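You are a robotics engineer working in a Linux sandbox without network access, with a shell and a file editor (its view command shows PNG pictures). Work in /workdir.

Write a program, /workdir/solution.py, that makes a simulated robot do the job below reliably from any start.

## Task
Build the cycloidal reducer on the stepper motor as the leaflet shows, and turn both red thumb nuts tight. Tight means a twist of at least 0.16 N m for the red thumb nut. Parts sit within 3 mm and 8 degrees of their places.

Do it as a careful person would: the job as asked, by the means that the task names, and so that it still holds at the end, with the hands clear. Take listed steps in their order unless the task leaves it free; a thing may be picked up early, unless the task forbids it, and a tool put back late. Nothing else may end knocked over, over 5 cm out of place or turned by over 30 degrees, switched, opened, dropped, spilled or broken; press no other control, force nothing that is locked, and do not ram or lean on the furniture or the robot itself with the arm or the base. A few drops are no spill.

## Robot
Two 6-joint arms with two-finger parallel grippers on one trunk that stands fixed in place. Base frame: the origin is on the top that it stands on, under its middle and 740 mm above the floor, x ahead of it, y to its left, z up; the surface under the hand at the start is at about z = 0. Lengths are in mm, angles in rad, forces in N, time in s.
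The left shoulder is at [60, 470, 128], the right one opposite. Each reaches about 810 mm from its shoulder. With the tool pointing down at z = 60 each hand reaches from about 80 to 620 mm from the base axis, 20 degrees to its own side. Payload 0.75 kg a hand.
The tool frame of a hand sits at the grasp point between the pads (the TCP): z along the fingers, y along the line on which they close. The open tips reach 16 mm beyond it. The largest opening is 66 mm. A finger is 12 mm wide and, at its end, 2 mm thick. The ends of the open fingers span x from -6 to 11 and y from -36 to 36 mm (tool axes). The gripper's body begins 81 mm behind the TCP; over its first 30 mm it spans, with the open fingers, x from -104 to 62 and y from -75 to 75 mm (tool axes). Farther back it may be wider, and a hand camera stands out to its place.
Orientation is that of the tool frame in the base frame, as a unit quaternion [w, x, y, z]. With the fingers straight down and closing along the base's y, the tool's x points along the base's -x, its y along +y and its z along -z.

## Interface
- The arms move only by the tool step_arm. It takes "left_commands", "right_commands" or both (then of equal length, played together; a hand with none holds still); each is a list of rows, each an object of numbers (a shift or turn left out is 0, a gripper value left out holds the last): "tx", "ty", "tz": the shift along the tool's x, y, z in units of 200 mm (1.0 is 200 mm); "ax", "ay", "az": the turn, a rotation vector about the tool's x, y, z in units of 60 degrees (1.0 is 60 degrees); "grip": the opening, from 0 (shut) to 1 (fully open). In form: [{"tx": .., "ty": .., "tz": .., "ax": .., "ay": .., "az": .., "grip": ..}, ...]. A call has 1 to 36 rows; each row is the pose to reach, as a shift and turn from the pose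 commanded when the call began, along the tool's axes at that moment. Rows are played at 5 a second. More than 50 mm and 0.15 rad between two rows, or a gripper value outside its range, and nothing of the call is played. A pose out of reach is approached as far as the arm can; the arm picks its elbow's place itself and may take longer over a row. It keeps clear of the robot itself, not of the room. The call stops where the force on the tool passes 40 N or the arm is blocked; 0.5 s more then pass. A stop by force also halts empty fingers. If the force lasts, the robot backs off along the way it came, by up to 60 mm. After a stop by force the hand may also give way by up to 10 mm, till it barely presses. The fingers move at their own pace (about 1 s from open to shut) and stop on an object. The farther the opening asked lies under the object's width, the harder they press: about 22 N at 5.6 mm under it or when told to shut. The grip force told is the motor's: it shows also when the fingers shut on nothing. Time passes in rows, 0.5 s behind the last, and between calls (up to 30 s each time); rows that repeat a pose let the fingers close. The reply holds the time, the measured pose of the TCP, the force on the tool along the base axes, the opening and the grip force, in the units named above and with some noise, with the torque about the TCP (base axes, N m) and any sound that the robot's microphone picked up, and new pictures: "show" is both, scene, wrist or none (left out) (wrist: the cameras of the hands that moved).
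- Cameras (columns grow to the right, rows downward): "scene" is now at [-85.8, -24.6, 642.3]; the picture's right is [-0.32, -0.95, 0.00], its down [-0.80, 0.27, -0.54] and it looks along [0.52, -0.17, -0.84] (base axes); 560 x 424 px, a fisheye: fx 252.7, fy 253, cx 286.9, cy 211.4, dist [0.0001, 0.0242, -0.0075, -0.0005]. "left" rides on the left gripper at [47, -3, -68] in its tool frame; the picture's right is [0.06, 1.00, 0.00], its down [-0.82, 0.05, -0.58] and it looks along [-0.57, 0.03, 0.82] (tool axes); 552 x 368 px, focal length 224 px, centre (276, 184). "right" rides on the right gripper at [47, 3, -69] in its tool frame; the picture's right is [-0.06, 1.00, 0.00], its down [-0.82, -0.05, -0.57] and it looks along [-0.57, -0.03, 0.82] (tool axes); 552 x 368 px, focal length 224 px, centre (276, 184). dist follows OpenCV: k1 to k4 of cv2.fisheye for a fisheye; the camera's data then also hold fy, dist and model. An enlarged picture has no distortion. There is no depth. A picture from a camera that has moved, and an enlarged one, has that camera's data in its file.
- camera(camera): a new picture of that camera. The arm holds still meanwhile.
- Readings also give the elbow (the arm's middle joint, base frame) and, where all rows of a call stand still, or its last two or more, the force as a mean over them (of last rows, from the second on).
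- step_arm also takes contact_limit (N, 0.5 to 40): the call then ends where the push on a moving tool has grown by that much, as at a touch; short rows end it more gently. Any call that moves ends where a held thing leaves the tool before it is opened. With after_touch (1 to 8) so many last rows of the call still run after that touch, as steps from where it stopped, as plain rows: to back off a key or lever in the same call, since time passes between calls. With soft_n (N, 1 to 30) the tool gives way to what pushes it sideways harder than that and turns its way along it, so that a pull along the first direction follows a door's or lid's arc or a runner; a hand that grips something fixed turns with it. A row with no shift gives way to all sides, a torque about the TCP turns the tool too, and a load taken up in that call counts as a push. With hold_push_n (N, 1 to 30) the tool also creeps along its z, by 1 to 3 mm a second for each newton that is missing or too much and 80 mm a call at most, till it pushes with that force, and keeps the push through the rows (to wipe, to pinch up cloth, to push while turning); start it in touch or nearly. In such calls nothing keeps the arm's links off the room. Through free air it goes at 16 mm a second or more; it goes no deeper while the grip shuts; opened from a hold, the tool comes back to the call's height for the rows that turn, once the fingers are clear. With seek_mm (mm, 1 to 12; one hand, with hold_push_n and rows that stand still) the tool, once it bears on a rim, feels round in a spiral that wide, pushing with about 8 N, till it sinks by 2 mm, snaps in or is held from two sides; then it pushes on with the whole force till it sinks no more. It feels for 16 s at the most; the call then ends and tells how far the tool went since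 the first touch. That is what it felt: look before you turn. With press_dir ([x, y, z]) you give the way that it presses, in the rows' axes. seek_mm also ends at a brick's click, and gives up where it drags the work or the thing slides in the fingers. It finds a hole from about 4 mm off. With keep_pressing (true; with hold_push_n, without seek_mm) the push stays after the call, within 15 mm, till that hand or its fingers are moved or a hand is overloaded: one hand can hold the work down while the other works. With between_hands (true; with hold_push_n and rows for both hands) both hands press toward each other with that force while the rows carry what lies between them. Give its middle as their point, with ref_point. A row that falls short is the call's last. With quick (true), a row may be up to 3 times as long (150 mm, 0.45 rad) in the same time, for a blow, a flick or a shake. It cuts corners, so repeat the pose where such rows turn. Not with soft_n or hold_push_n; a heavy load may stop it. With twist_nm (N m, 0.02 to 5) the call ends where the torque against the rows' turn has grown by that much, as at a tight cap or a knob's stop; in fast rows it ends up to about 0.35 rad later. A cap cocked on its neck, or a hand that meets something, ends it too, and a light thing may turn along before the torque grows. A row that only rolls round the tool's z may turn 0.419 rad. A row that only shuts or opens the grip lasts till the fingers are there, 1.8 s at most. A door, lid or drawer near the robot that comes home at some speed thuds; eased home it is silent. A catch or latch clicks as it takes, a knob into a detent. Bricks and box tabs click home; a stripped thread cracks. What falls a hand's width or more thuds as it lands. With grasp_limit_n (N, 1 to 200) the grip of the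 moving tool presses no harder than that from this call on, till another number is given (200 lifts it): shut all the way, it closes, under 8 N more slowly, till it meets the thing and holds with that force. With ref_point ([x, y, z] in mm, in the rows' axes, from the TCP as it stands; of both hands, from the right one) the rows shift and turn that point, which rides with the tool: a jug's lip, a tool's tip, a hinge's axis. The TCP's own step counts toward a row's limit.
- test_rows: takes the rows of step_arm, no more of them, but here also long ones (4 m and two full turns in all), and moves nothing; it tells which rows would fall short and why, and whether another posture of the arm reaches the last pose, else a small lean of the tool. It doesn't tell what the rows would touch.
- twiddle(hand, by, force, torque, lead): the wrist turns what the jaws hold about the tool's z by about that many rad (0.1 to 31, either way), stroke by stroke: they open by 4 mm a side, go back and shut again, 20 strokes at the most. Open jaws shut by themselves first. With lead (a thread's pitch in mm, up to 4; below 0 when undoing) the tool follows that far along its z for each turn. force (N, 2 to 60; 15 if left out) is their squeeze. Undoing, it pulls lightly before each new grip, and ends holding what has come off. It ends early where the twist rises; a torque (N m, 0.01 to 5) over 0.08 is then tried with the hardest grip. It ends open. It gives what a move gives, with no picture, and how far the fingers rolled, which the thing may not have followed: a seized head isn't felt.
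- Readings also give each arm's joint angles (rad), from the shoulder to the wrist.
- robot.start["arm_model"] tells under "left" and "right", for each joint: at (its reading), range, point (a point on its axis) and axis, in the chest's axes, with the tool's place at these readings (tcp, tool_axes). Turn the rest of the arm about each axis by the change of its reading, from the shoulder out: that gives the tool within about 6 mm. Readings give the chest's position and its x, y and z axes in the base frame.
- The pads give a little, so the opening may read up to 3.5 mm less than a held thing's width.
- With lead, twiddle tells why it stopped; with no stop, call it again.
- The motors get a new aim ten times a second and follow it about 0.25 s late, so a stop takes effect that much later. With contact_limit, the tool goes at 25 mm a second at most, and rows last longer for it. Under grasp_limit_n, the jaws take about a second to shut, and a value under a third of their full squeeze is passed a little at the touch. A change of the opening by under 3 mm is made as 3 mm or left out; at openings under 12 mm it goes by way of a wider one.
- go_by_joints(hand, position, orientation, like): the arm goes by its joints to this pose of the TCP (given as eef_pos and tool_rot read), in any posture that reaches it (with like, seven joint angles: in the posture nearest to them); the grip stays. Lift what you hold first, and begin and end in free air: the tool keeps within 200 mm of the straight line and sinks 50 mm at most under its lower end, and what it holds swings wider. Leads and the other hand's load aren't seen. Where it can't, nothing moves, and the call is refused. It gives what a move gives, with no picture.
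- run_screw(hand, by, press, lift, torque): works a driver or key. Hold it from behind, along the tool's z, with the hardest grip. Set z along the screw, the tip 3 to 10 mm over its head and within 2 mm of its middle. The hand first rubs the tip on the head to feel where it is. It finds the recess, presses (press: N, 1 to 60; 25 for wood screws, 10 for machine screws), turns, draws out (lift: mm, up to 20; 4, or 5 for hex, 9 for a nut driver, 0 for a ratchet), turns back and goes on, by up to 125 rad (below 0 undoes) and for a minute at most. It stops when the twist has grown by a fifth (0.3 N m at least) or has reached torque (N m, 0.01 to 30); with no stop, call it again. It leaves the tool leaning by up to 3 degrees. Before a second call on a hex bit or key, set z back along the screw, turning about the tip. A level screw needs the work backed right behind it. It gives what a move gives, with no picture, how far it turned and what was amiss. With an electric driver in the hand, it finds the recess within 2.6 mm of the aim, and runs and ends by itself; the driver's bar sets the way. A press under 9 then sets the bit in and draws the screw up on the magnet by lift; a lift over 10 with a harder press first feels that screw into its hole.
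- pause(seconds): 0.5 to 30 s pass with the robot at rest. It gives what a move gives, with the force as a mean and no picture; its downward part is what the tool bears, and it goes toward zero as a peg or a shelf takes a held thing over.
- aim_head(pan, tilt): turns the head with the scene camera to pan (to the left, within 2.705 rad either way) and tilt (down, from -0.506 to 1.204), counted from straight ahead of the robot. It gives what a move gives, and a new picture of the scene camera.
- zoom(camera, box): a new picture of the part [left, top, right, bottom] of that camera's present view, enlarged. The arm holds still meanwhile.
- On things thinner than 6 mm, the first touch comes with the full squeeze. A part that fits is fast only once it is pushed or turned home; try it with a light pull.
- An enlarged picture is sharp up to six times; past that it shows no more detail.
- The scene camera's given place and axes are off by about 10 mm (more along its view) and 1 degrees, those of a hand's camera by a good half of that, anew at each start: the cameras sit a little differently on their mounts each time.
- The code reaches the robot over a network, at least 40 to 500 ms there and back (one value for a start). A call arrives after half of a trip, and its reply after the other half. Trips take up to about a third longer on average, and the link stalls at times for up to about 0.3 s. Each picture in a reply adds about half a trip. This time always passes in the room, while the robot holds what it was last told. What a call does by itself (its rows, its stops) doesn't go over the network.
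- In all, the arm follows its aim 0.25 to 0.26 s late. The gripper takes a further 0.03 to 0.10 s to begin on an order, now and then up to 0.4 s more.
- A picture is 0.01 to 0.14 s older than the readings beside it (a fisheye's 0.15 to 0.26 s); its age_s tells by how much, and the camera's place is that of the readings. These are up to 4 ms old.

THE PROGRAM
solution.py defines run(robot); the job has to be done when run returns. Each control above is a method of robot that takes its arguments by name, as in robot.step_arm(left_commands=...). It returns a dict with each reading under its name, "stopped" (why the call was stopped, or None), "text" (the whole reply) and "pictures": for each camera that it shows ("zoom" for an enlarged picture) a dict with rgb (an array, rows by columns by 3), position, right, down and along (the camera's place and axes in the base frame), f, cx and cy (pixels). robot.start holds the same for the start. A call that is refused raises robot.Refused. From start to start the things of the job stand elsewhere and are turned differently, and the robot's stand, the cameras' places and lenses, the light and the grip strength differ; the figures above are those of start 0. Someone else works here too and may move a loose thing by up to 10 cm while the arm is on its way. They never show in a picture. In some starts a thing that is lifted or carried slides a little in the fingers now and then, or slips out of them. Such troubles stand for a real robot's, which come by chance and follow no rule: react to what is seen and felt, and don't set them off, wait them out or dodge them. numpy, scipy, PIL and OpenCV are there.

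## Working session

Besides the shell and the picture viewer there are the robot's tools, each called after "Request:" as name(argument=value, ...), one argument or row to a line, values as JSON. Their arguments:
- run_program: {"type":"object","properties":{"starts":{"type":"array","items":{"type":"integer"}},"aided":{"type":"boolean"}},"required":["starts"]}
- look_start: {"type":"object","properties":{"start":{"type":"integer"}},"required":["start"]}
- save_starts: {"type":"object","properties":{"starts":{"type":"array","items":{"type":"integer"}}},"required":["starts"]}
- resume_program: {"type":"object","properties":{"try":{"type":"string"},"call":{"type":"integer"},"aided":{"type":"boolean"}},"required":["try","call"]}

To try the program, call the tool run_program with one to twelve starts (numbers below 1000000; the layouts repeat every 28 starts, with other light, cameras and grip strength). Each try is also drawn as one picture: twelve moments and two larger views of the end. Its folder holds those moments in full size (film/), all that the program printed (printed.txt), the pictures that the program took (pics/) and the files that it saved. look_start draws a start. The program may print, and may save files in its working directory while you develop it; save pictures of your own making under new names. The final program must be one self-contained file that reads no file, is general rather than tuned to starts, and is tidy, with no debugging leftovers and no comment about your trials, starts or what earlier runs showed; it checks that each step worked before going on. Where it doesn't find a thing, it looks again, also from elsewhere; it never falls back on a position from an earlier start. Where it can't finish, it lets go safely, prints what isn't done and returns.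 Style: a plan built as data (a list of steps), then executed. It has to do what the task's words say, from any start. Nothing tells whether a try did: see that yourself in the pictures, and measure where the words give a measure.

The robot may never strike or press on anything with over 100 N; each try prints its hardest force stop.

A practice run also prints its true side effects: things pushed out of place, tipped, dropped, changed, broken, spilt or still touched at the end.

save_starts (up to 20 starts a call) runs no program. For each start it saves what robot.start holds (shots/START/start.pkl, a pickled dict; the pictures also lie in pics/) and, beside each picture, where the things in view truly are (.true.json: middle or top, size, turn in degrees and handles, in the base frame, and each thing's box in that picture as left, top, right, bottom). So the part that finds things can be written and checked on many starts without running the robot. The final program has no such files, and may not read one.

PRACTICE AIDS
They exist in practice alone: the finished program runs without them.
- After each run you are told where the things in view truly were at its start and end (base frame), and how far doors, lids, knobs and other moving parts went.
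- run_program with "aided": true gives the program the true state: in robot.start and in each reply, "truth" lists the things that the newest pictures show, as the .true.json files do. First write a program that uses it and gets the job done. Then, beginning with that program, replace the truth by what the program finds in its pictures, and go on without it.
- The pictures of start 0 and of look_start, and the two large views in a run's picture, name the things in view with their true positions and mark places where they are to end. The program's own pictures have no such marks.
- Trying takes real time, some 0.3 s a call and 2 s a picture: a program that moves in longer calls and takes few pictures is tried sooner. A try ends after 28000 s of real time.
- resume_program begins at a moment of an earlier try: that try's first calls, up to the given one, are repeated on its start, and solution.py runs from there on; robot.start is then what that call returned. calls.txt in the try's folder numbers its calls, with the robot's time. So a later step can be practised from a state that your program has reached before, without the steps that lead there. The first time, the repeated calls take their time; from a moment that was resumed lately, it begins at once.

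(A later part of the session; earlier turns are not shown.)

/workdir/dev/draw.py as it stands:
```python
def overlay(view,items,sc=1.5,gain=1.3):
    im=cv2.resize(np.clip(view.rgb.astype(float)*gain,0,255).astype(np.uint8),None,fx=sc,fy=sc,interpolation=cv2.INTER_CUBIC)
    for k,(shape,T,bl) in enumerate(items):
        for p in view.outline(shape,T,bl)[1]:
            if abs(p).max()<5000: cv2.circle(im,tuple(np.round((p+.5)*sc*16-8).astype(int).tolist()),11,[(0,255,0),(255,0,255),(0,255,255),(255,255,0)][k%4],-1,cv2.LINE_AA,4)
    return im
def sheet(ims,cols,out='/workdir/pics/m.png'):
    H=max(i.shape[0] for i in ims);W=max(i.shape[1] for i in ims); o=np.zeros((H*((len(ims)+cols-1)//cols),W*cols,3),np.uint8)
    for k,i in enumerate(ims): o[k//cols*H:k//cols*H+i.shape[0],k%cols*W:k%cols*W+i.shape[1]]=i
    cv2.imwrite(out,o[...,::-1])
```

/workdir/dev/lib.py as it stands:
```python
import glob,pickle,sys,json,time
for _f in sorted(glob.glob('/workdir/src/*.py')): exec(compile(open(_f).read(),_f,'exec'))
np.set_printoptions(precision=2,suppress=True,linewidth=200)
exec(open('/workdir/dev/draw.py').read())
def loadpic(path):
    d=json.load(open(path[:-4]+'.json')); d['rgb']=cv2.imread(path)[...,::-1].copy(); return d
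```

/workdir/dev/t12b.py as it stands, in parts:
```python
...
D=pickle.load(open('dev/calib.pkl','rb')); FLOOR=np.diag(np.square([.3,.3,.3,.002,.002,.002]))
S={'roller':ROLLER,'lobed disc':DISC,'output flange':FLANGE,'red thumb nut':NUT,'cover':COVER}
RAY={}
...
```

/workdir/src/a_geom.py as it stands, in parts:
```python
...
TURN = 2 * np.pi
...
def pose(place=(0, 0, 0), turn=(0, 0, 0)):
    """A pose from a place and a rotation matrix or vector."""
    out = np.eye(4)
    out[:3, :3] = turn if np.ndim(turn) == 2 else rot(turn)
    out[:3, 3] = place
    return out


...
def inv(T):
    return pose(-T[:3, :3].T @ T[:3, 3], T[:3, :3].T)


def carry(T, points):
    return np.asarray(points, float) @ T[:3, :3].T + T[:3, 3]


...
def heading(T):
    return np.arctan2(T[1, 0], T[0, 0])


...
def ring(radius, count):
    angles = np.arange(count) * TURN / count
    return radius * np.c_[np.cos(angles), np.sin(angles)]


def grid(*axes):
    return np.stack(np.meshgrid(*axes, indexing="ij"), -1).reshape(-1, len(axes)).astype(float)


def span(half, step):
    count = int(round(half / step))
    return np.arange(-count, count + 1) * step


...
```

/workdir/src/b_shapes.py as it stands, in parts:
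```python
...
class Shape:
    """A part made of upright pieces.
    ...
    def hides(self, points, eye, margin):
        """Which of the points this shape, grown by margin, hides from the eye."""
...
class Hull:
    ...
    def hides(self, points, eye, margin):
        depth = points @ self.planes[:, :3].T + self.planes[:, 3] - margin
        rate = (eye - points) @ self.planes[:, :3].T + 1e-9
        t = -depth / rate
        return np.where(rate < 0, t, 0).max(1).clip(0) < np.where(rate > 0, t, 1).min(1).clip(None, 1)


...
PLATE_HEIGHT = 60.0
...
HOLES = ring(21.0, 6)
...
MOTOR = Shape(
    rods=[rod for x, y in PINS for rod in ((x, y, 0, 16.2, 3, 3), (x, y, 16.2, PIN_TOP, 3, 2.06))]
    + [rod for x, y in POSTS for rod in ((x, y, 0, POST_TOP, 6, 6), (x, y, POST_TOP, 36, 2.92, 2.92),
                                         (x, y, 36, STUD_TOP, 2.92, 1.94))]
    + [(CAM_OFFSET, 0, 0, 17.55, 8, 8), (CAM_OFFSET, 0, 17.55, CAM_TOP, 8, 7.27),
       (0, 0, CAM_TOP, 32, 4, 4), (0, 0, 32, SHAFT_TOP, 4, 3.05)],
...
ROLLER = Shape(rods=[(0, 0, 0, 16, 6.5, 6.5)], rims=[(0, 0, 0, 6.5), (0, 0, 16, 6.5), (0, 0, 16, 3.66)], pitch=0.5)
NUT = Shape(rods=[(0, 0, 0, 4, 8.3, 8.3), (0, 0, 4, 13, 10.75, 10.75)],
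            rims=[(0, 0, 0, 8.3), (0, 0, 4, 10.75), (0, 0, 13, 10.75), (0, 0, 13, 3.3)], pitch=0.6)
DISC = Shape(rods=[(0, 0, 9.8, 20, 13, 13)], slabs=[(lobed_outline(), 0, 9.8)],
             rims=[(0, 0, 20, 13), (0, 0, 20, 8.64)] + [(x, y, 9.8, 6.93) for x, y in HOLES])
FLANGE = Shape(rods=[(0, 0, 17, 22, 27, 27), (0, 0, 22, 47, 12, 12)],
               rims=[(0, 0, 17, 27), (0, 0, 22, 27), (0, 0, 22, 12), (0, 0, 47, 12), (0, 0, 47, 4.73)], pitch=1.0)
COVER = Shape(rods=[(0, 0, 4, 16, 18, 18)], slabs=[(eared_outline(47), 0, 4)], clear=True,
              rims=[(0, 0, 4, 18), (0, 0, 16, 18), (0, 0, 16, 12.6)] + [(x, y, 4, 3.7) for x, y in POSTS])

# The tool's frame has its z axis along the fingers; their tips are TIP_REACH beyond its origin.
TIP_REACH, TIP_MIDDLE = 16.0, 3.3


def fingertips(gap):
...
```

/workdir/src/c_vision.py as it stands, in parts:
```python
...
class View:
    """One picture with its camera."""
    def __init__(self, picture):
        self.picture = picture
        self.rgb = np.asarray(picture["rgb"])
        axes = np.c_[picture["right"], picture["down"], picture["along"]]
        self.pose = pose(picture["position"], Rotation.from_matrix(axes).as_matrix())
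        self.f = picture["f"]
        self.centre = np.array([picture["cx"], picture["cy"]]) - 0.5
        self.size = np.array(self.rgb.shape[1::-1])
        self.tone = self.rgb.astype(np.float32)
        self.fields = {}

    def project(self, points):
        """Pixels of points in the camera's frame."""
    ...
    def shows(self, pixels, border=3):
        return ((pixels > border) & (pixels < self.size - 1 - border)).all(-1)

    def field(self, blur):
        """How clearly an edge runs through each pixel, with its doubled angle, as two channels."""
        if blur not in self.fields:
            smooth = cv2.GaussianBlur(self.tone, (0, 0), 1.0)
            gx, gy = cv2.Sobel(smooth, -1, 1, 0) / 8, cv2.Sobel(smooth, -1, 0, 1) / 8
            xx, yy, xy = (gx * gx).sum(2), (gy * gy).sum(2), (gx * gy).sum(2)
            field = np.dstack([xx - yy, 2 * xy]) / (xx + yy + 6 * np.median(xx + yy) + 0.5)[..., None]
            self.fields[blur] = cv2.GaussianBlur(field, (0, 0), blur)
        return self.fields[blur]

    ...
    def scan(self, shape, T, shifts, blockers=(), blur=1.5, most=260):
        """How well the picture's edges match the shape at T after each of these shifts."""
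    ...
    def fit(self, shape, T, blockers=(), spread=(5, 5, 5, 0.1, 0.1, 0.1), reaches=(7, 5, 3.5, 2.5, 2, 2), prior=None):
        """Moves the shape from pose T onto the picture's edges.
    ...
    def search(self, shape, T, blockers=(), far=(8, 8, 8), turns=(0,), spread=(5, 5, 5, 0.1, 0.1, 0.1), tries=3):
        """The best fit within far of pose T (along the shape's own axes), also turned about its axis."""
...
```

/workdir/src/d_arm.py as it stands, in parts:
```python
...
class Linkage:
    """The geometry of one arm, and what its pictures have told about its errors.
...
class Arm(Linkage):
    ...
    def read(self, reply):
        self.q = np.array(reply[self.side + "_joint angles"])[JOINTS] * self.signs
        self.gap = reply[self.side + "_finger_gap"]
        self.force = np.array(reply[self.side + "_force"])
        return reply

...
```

View /workdir/pics/m.png

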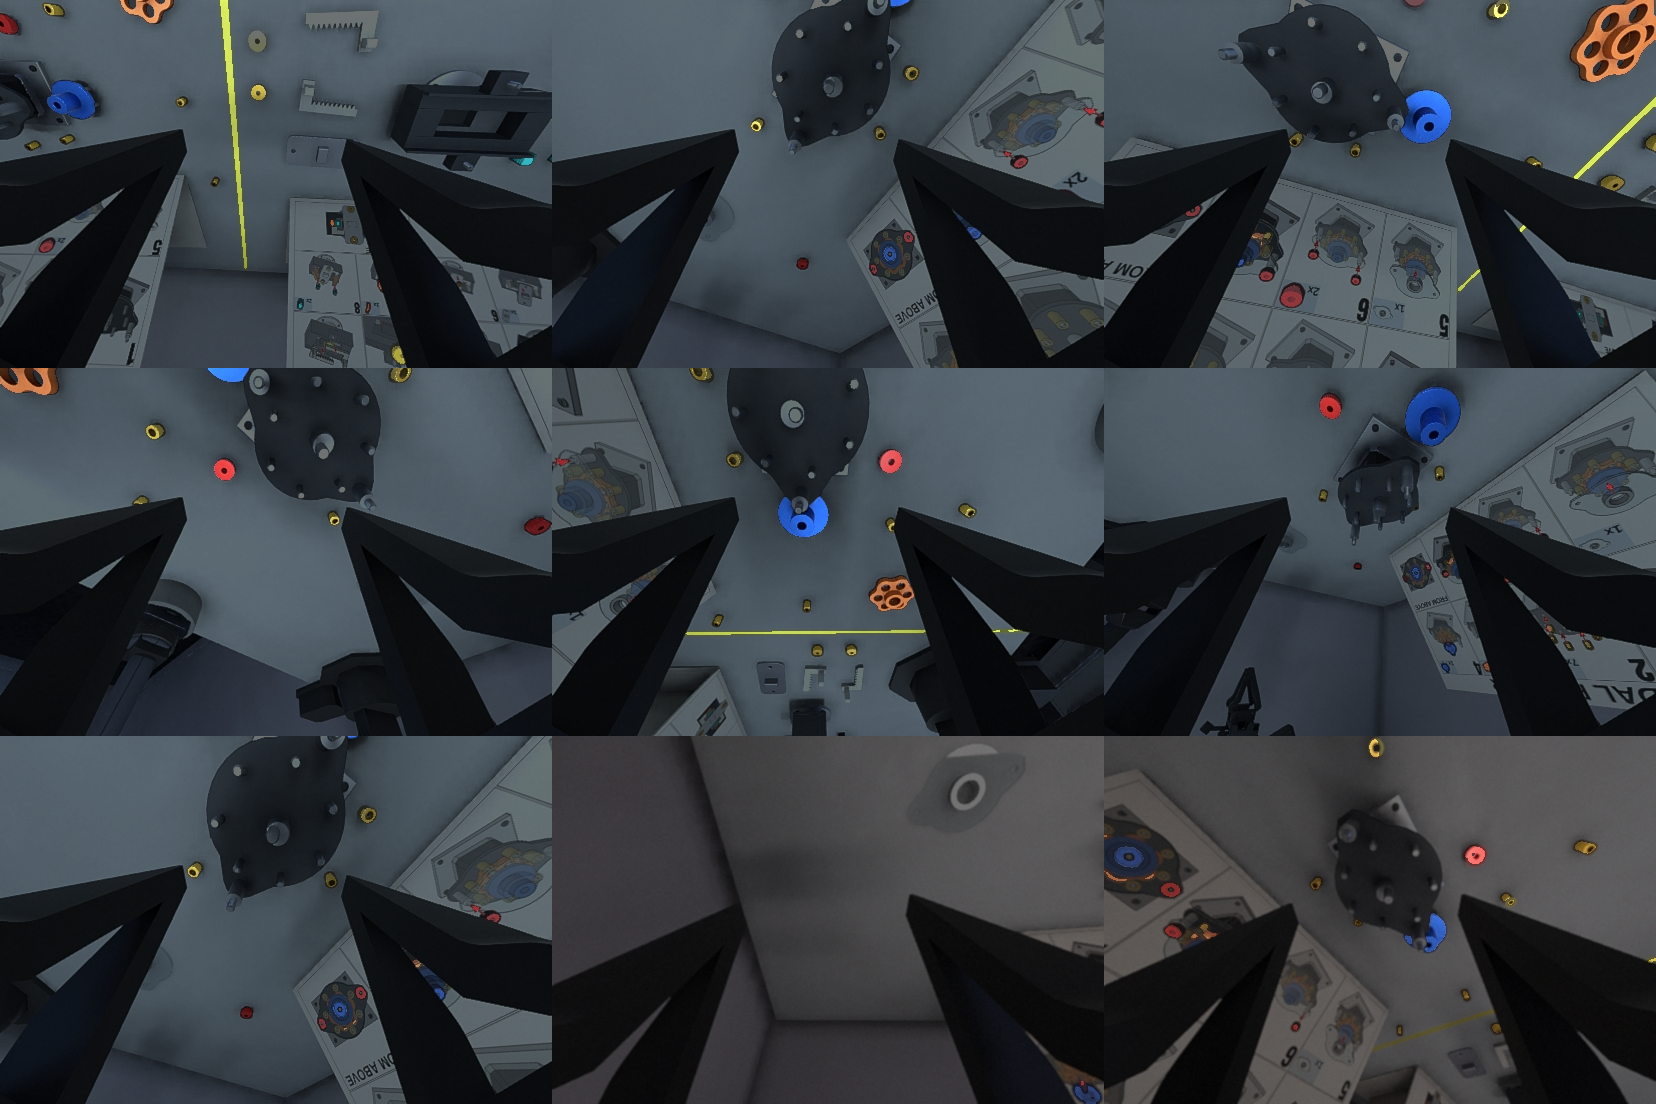

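```bash
cd /workdir; python3 - <<'E'
import re
s=open('src/b_shapes.py').read()
s=s.replace('''FLANGE = Shape(rods=[(0, 0, 17, 22, 27, 27), (0, 0, 22, 47, 12, 12)],
               rims=[(0, 0, 17, 27), (0, 0, 22, 27), (0, 0, 22, 12), (0, 0, 47, 12), (0, 0, 47, 4.73)], pitch=1.0)''',
'''FLANGE = Shape(rods=[(0, 0, 17, 22, 27, 27), (0, 0, 22, 47, 12, 12)] + [(x, y, 0, 17, 3, 3) for x, y in HOLES],
               rims=[(0, 0, 17, 27), (0, 0, 22, 27), (0, 0, 22, 12), (0, 0, 47, 12), (0, 0, 47, 4.73)]
               + [(x, y, 0, 3) for x, y in HOLES], pitch=1.0)''')
s=s.replace('''


# The tool's frame''','''
# The leaflet's frame has its origin in the middle of its lower edge; z runs up the sheet, which leans back.
SHEET_LEAN, SHEET_HALF, SHEET_TOP = 0.5, 210.0, 300.0
SHEET = Shape(lines=[((0, -SHEET_HALF, z), (0, SHEET_HALF, z)) for z in (0, 10, 141)]
              + [((0, y, 10), (0, y, 271)) for y in (-SHEET_HALF, -200, -100, 0, 100, 200, SHEET_HALF)], pitch=6)

# The tool's frame''')
open('src/b_shapes.py','w').write(s)
s=open('src/c_vision.py').read()
s=s.replace('''    def field(self, blur):''','''    def patches(self, hues, least_colour=0.42):
        """The pixels of each strongly coloured patch whose hue, in degrees, lies in this range."""
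        if self.colours is None:
            smooth = cv2.GaussianBlur(self.tone, (0, 0), 1.0)
            light = smooth.sum(2)
            self.colours = cv2.split(cv2.cvtColor(smooth / np.median(smooth[light >= np.median(light)], 0), cv2.COLOR_RGB2HSV))
        hue, colour, value = self.colours
        mask = ((hue - hues[0]) % 360 < hues[1] - hues[0]) & (colour > least_colour) & (value > 0.15)
        count, labels = cv2.connectedComponents(cv2.morphologyEx(mask.astype(np.uint8), cv2.MORPH_OPEN, np.ones((2, 2))))
        return [np.argwhere(labels == label)[:, ::-1] - 0.5 for label in range(1, count)]

    def ground(self, pixels, height=0.0):
        """Where the lines of sight through these pixels reach this height."""
        rays = self.rays(pixels) @ self.pose[:3, :3].T
        return self.pose[:3, 3] + rays * (height - self.pose[2, 3]) / np.minimum(rays[..., 2:], -1e-3)

    def field(self, blur):''')
s=s.replace("        self.fields = {}\n","        self.fields, self.colours = {}, None\n")
open('src/c_vision.py','w').write(s)
E
cat > src/e_bench.py <<'E'


# ---------------------------------------------------------------- the bench

class Kind:
    """One sort of part.

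    hues: its colour; width and hold: how wide it is where the fingers take it, and how high over its
    foot their tips are then; period: the turn that maps it onto itself (0 if it is round);
    bulk: upright cylinders (x, y, radius, top z) that enclose it.
    """

    def __init__(self, name, shape, count, hues, width, hold, period, bulk):
        self.name, self.shape, self.count, self.hues = name, shape, count, hues
        self.width, self.hold, self.period, self.bulk = width, hold, period, np.array(bulk, float)
        self.radius, self.height = self.bulk[0, 2], self.bulk[:, 3].max()
        self.middle = np.array([0, 0, self.height / 2])
        self.points = np.vstack([np.c_[ring(r, int(r) + 4) + (x, y), np.zeros(int(r) + 4)] for x, y, r, _ in bulk])


ROLLERS = Kind("roller", ROLLER, 7, (30, 48), 13, 6.0, 0, [(0, 0, 6.5, 16)])
DISCS = Kind("lobed disc", DISC, 1, (10, 29), 26, 12.5, TURN / 6, [(0, 0, 34, 10), (0, 0, 13, 20)])
FLANGES = Kind("output flange", FLANGE, 1, (205, 235), 24, 33.0, TURN / 6, [(0, 0, 27, 22), (0, 0, 12, 47)])
COVERS = Kind("cover", COVER, 1, None, 36, 7.0, TURN / 2, [(0, 0, 47, 4), (0, 0, 18, 16)] + [(0, y, 17, 4) for y in (50, -50)])
NUTS = Kind("red thumb nut", NUT, 2, (-15, 9), 21.5, 5.0, 0, [(0, 0, 11, 13)])
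KINDS = (ROLLERS, DISCS, FLANGES, COVERS, NUTS)

MOTOR_BULK = np.array([(0, 0, 49, 0), (0, 50, 18, 0), (0, -50, 18, 0)]
                      + [(x, y, 29, 8 - PLATE_HEIGHT) for x, y in grid((-35, 0, 35), (-35, 0, 35))]
                      + [(x, y, radius, top) for x, y, _, top, radius, _ in MOTOR.rods])
ROBOT_BULK = np.array([(0, 0, 55, 700), (60, 470, 105, 40), (60, -470, 105, 40), (60, 470, 65, 170), (60, -470, 65, 170)])
LINE_HUES = (48, 64)


class Part:
    """A part and its pose; a fitted part sits on the motor."""

    def __init__(self, kind, T):
        self.kind, self.pose, self.fitted = kind, T, False

    def middle(self):
        return carry(self.pose, self.kind.middle)


def stand(T, bulk):
    """Upright cylinders given in frame T, in the world."""
    tops = carry(T, bulk[:, [0, 1, 3]])
    return np.c_[tops[:, :2], bulk[:, 2], tops[:, 2]]


class Bench:
    """What is known about the table: the motor, the leaflet, the line that bounds this kit, and the parts."""

    def __init__(self):
        self.motor, self.sheet, self.border = None, None, None
        self.parts = []

    def loose(self, kind):
        return [part for part in self.parts if part.kind is kind and not part.fitted]

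    def missing(self):
        return [kind for kind in KINDS if sum(part.kind is kind for part in self.parts) < kind.count]

    def beyond_line(self, points):
        """How far the points lie on the other kit's side of the yellow line."""
        return points[..., 1] - np.polyval(self.border, points[..., 0])

    def on_sheet(self, eye, points, margin=12):
        """Which of the points lie behind or on the leaflet, seen from the eye."""
        eye, points = carry(inv(self.sheet), eye), carry(inv(self.sheet), points)
        hit = eye + (points - eye) * eye[0] / (eye[0] - points[..., :1])
        return (points[..., 0] > 0) & (abs(hit[..., 1]) < SHEET_HALF + margin) & (hit[..., 2] < SHEET_TOP + margin)

    def room(self, points, ignore=None):
        """The least distance from the points to anything that stands on the table."""
        posts = np.vstack([ROBOT_BULK, stand(self.motor, MOTOR_BULK)]
                          + [stand(part.pose, part.kind.bulk) for part in self.parts if part is not ignore])
        beside = np.hypot(points[:, None, 0] - posts[:, 0], points[:, None, 1] - posts[:, 1]) - posts[:, 2]
        before, across, up = carry(inv(self.sheet), points).T
        leaflet = np.max([-before, abs(across) - SHEET_HALF, up - SHEET_TOP], 0)
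        other_kit = np.maximum(35 - self.beyond_line(points), np.minimum(-before - 70, points[:, 2] - 45))
        return min(np.maximum(beside, points[:, None, 2] - posts[:, 3]).min(), leaflet.min(), other_kit.min())

    def find_sheet(self, view):
        """Finds the leaflet, which stands behind the motor."""
        shifts = grid(np.arange(-150, 150, 3), span(240, 3), [0])
        best = (-1, None)
        for yaw in span(0.2, 0.025):
            guess = pose((self.motor[0, 3] + 230, 0, 0), (0, 0, yaw)) @ pose(turn=(0, SHEET_LEAN, 0))
            scores = view.scan(SHEET, inv(view.pose) @ guess, shifts @ view.pose[:3, :3], blur=2.0, most=120)
            best = max(best, (scores.max(), pose(shifts[scores.argmax()]) @ guess), key=lambda entry: entry[0])
        self.sheet = best[1]
        return best[0]

    def find_border(self, view):
        """Finds the yellow line between this kit and the next one."""
        points = view.ground(max(view.patches(LINE_HUES, 0.3), key=len, default=np.zeros((0, 2))))
        found = len(points) > 100 and np.ptp(points[:, 0]) > 150
        self.border = np.polyfit(points[:, 0], points[:, 1], 1) if found else np.array([0, 420.0])

    def spot(self, view, kind):
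        """The places of the loose parts of this kind that the picture shows by their colour, clearest first."""
        eye, found = view.pose[:3, 3], []
        for pixels in view.patches(kind.hues):
            middle = view.ground(pixels.mean(0), kind.height / 2)
            depth = carry(inv(view.pose), middle)[2]
            share = len(pixels) * (depth / view.f) ** 2 / (np.pi * kind.radius ** 2)
            fitted = any(kind.shape.hides(carry(inv(part.pose), [middle]), carry(inv(part.pose), eye), 5)[0]
                         for part in self.parts if part.fitted and part.kind is kind)
            if (0.2 < share < 4 and depth < 900 and self.beyond_line(middle) < 10 and not fitted
                    and not self.on_sheet(eye, middle) and view.shows(pixels, 1).all()):
                found.append((share, middle * (1, 1, 0)))
        return [place for _, place in sorted(found, key=lambda entry: -entry[0])]

    def notice(self, view, within=400):
        """Adds the coloured parts that the picture shows and that are not known yet."""
        for kind in KINDS:
            for place in self.spot(view, kind)[:kind.count] if kind.hues else ():
                known = any(np.linalg.norm(part.pose[:2, 3] - place[:2]) < kind.radius + 14 for part in self.loose(kind))
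                if not known and np.linalg.norm((place - view.pose[:3, 3])[:2]) < within:
                    self.parts.append(Part(kind, pose(place)))

    def find_cover(self, view):
        """The best fit of the clear cover anywhere on the table in this picture, with its pose."""
        eye, camera = view.pose[:3, 3], inv(view.pose)
        centre = view.ground(view.size / 2)
        places = centre + grid(span(330, 3), span(330, 3), [0])
        places = places[view.shows(view.project(carry(camera, places)), 10) & ~self.on_sheet(eye, places)
                        & (self.beyond_line(places) < 0) & (np.linalg.norm(places - self.motor[:3, 3], axis=1) > 100)]
        scores = view.scan(COVER, camera @ pose(centre), (places - centre) @ camera[:3, :3].T, blur=2.0, most=130)
        fits = []
        for _ in range(4):
            place = places[scores.argmax()]
            scores[np.linalg.norm(places - place, axis=1) < 30] = -1
            fits.append(view.search(COVER, camera @ pose(place), far=(5, 5, 1), turns=np.arange(16) * np.pi / 16,
                                    spread=(5, 5, 3, 0.01, 0.01, 0.2), tries=1))
        best = max(fits, key=lambda fit: fit.share)
        return best.share, view.pose @ best.T
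E
cat > dev/t16.py <<'E'
exec(open('/workdir/dev/lib.py').read())
ims=[]
for r in sorted(glob.glob('runs/01[01]_*')):
    out,LOG=pickle.load(open(r+'/log.pkl','rb')); t0=time.time()
    v=View(out[4]['pic']); m=out[5]['m']; f=v.search(MOTOR,inv(v.pose)@pose((*m,62)),far=(12,12,20),spread=(10,10,10,.02,.02,.1)); M=v.pose@f.T
    B=Bench(); B.motor=pose((*M[:2,3],PLATE_HEIGHT),(0,0,heading(M))); fix=B.motor@inv(M)
    V=[View(o['pic']) for o in out[1:4]]
    for v in V: v.pose=fix@v.pose
    sc=B.find_sheet(V[2]); t1=time.time(); B.find_border(V[0])
    for v in V[:2]: B.notice(v,900)
    t2=time.time(); C=[B.find_cover(v) for v in V[:2]]
    print(r,'sheet %.2f'%sc,B.sheet[:3,3],'%.1f'%np.degrees(heading(B.sheet)),'border',B.border,'cover',[(round(s,2),T[:3,3].round(),round(np.degrees(heading(T)))) for s,T in C],'t %.1f %.1f %.1f'%(t1-t0,t2-t1,time.time()-t2))
    M0=pose((min((280,330),key=lambda x:abs(x-M[0,3]+5)),min((-80,-30,20),key=lambda y:abs(y-M[1,3])),PLATE_HEIGHT)); back=M0@inv(B.motor)
    print('   ',' '.join('%s(%d,%d)'%(p.kind.name[:3],*np.round((back@p.pose)[:2,3])) for p in B.parts))
    ims.append(overlay(V[2],[(SHEET,inv(V[2].pose)@B.sheet,[])],1,1))
sheet(ims,3)
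E
python3 dev/t16.py
```

```text
runs/010_start0 sheet 0.56 [461.92 -63.     0.  ] 5.7 border [  0.01 285.34] cover [(np.float32(0.35), array([409.,  35.,   1.]), 154), (np.float32(0.82), array([ 239., -329.,    6.]), 67)] t 1.9 0.1 0.6
    rol(363,89) rol(328,175) rol(282,71) rol(409,32) rol(184,13) rol(138,-64) lob(244,145) rol(336,-113) out(294,-178) red(88,-302) red(390,-155)
runs/011_start1 sheet 0.61 [472.54  30.     0.  ] 2.9 border [ -0.   334.25] cover [(np.float32(0.39), array([352., 123.,  -1.]), 56), (np.float32(0.84), array([ 265., -255.,    5.]), 20)] t 1.8 0.1 0.6
    rol(466,294) rol(330,263) rol(229,129) rol(145,110) rol(417,-6) rol(404,64) lob(204,241) out(328,111) red(245,59) rol(285,-74) red(452,-274)
runs/011_start11 sheet 0.67 [507.58 -69.     0.  ] 1.4 border [  0.   277.77] cover [(np.float32(0.42), array([15., -8., -1.]), 102), (np.float32(0.84), array([ 360., -184.,    4.]), 3)] t 1.8 0.1 0.6
    rol(165,214) rol(325,225) rol(237,173) rol(198,172) rol(292,87) rol(244,121) lob(416,193) out(430,9) rol(433,-127) red(476,-314) red(431,-68)
runs/011_start5 sheet 0.64 [521.21 -27.     0.  ] -1.4 border [ -0.01 241.36] cover [(np.float32(0.29), array([352.,  22.,  -0.]), 120), (np.float32(0.9), array([ 286., -294.,    6.]), 14)] t 1.8 0.1 0.6
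    rol(428,173) rol(422,22) rol(401,114) rol(299,38) red(155,-56) red(342,18) rol(186,-193) rol(267,-179) rol(242,-98) lob(429,-201) out(66,-251)
runs/011_start9 sheet 0.68 [471.33  57.     0.  ] 0.0 border [ -0.   341.53] cover [(np.float32(0.33), array([194., -58.,   0.]), 175), (np.float32(0.86), array([ 365., -208.,    5.]), 139)] t 1.8 0.1 0.6
    rol(323,279) rol(391,149) rol(397,-7) rol(314,163) rol(173,148) rol(195,88) red(174,2) rol(177,-152) lob(178,-67) out(78,-215) red(297,-327)
```

View /workdir/pics/m.png

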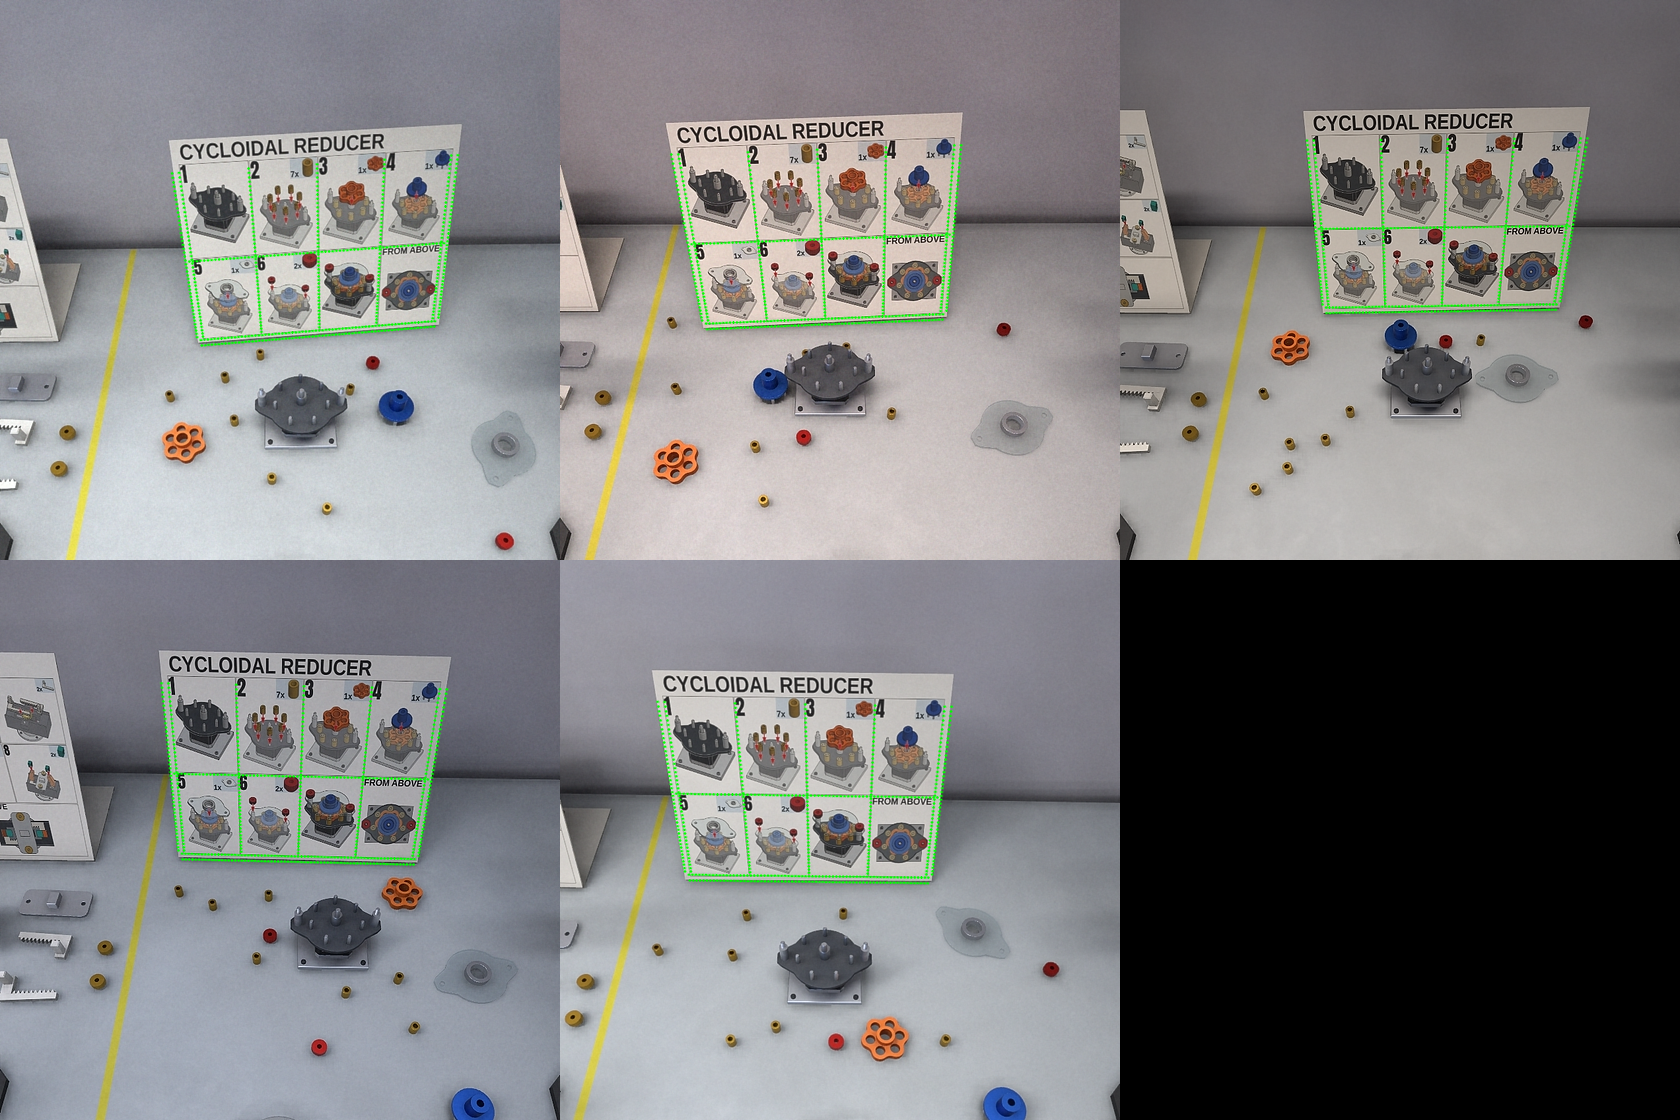

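```bash
cd /workdir
python3 - <<'E'
import pickle,glob,json,numpy as np
fs=sorted(glob.glob('/workdir/runs/004_start5/pics/*.json'))[:14]
for f in fs:
    if 'true' in f: continue
    d=json.load(open(f)); print(f[-22:],{k:(np.round(v,3).tolist() if not isinstance(v,str) else v) for k,v in d.items() if k in('position','along','f','cx','cy')})
E
python3 - <<'E'
exec(open('/workdir/dev/lib.py').read())
out,LOG=pickle.load(open('/workdir/runs/010_start0/log.pkl','rb'))
L=Linkage(LOG[0][2],'right'); print(L.upper,L.fore,L.hand,L.limits.T,L.shoulder)
print([ (n,r['text']) for n,k,r in LOG[1:] if n=='step_arm'][0]); print(LOG[-1][2].keys())
E
```

```text
rt5/pics/000_left.json {'position': [350.9, 466.5, 339.5], 'along': [0.557, 0.037, -0.83], 'f': 223.5, 'cx': 276.0, 'cy': 184.0}
t5/pics/000_right.json {'position': [246.0, -195.5, 346.1], 'along': [0.564, -0.042, -0.825], 'f': 223.5, 'cx': 276.0, 'cy': 184.0}
t5/pics/000_scene.json {'position': [-97.4, -1.6, 629.0], 'along': [0.375, -0.009, -0.927], 'f': 252.7, 'cx': 286.9, 'cy': 211.4}
t5/pics/005_right.json {'position': [260.7, -75.3, 204.8], 'along': [0.576, -0.031, -0.817], 'f': 223.5, 'cx': 276.0, 'cy': 184.0}
rt5/pics/007_zoom.json {'position': [260.7, -75.4, 204.7], 'along': [0.576, -0.031, -0.817], 'f': 457.0, 'cx': 276.0, 'cy': 184.0}
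t5/pics/013_right.json {'position': [308.6, -115.6, 221.8], 'along': [0.246, 0.248, -0.937], 'f': 223.5, 'cx': 276.0, 'cy': 184.0}
rt5/pics/014_zoom.json {'position': [308.6, -115.7, 221.7], 'along': [0.246, 0.248, -0.937], 'f': 457.0, 'cx': 276.0, 'cy': 184.0}
t5/pics/020_right.json {'position': [342.8, -164.2, 203.7], 'along': [0.021, 0.578, -0.816], 'f': 223.5, 'cx': 276.0, 'cy': 184.0}
rt5/pics/021_zoom.json {'position': [342.8, -164.3, 203.7], 'along': [0.021, 0.578, -0.816], 'f': 457.0, 'cx': 276.0, 'cy': 184.0}
t5/pics/027_right.json {'position': [319.6, -37.5, 216.7], 'along': [0.18, -0.298, -0.938], 'f': 223.5, 'cx': 276.0, 'cy': 184.0}
rt5/pics/028_zoom.json {'position': [319.6, -37.5, 216.7], 'along': [0.18, -0.298, -0.938], 'f': 457.0, 'cx': 276.0, 'cy': 184.0}
t5/pics/034_right.json {'position': [245.0, -196.3, 152.8], 'along': [0.591, 0.693, -0.413], 'f': 223.5, 'cx': 276.0, 'cy': 184.0}
rt5/pics/035_zoom.json {'position': [245.0, -196.4, 152.7], 'along': [0.591, 0.692, -0.413], 'f': 457.0, 'cx': 276.0, 'cy': 184.0}
t5/pics/041_right.json {'position': [206.0, -169.3, 111.1], 'along': [0.836, 0.526, -0.157], 'f': 223.5, 'cx': 276.0, 'cy': 184.0}
305.87562831974697 299.95054592382394 199.74856695355788 [[-2.97 -1.74  0.11 -2.97 -1.75 -2.97]
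 [ 2.97  1.14  3.03  2.97  2.12  2.97]] [  60.1 -469.8  128.1]
('step_arm', "t: 10.5\nleft_eef_pos: [266.9, -22.3, 188.7]\nleft_tool_rot: [-0.012, 0.556, 0.831, 0.007]\nleft_force: [-7.3, 15.8, -6.3]\nleft_wrist_torque: [-0.06, -0.1, 0.04]\nleft_finger_gap: 65.9\nleft_grasp_force: 0.0\nleft_joint angles: [1.173, 0.78, 0.0, 0.489, 0.002, 1.902, -0.007]\nleft_elbow: [158.0, 236.1, 298.9]\nright_eef_pos: [291.0, -408.5, 265.6]\nright_tool_rot: [-0.009, 0.001, 1.0, -0.003]\nright_force: [4.1, 2.0, 2.1]\nright_wrist_torque: [0.05, -0.06, -0.11]\nright_finger_gap: 65.9\nright_grasp_force: 0.1\nright_joint angles: [0.26, -0.377, 0.0, 1.826, -0.002, 1.712, 0.262]\nright_elbow: [7.0, -483.9, 428.9]\nleft joints allow a turn about the tool's z of: [2.967, -2.967]\nchest position: [0.1, 0.2, 128.1]\nchest axes: [[1.0, 0.0, 0.0], [0.0, 1.0, 0.0], [0.0, 0.0, 1.0]]\nhead pan, tilt: [-0.002, 1.052]")
dict_keys(['stopped', 'text', 't', 'left_eef_pos', 'left_tool_rot', 'left_force', 'left_wrist_torque', 'left_finger_gap', 'left_grasp_force', 'left_joint angles', 'left_elbow', 'right_eef_pos', 'right_tool_rot', 'right_force', 'right_wrist_torque', 'right_finger_gap', 'right_grasp_force', 'right_joint angles', 'right_elbow', "right joints allow a turn about the tool's z of", 'chest position', 'chest axes', 'head pan, tilt', 'truth'])
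```

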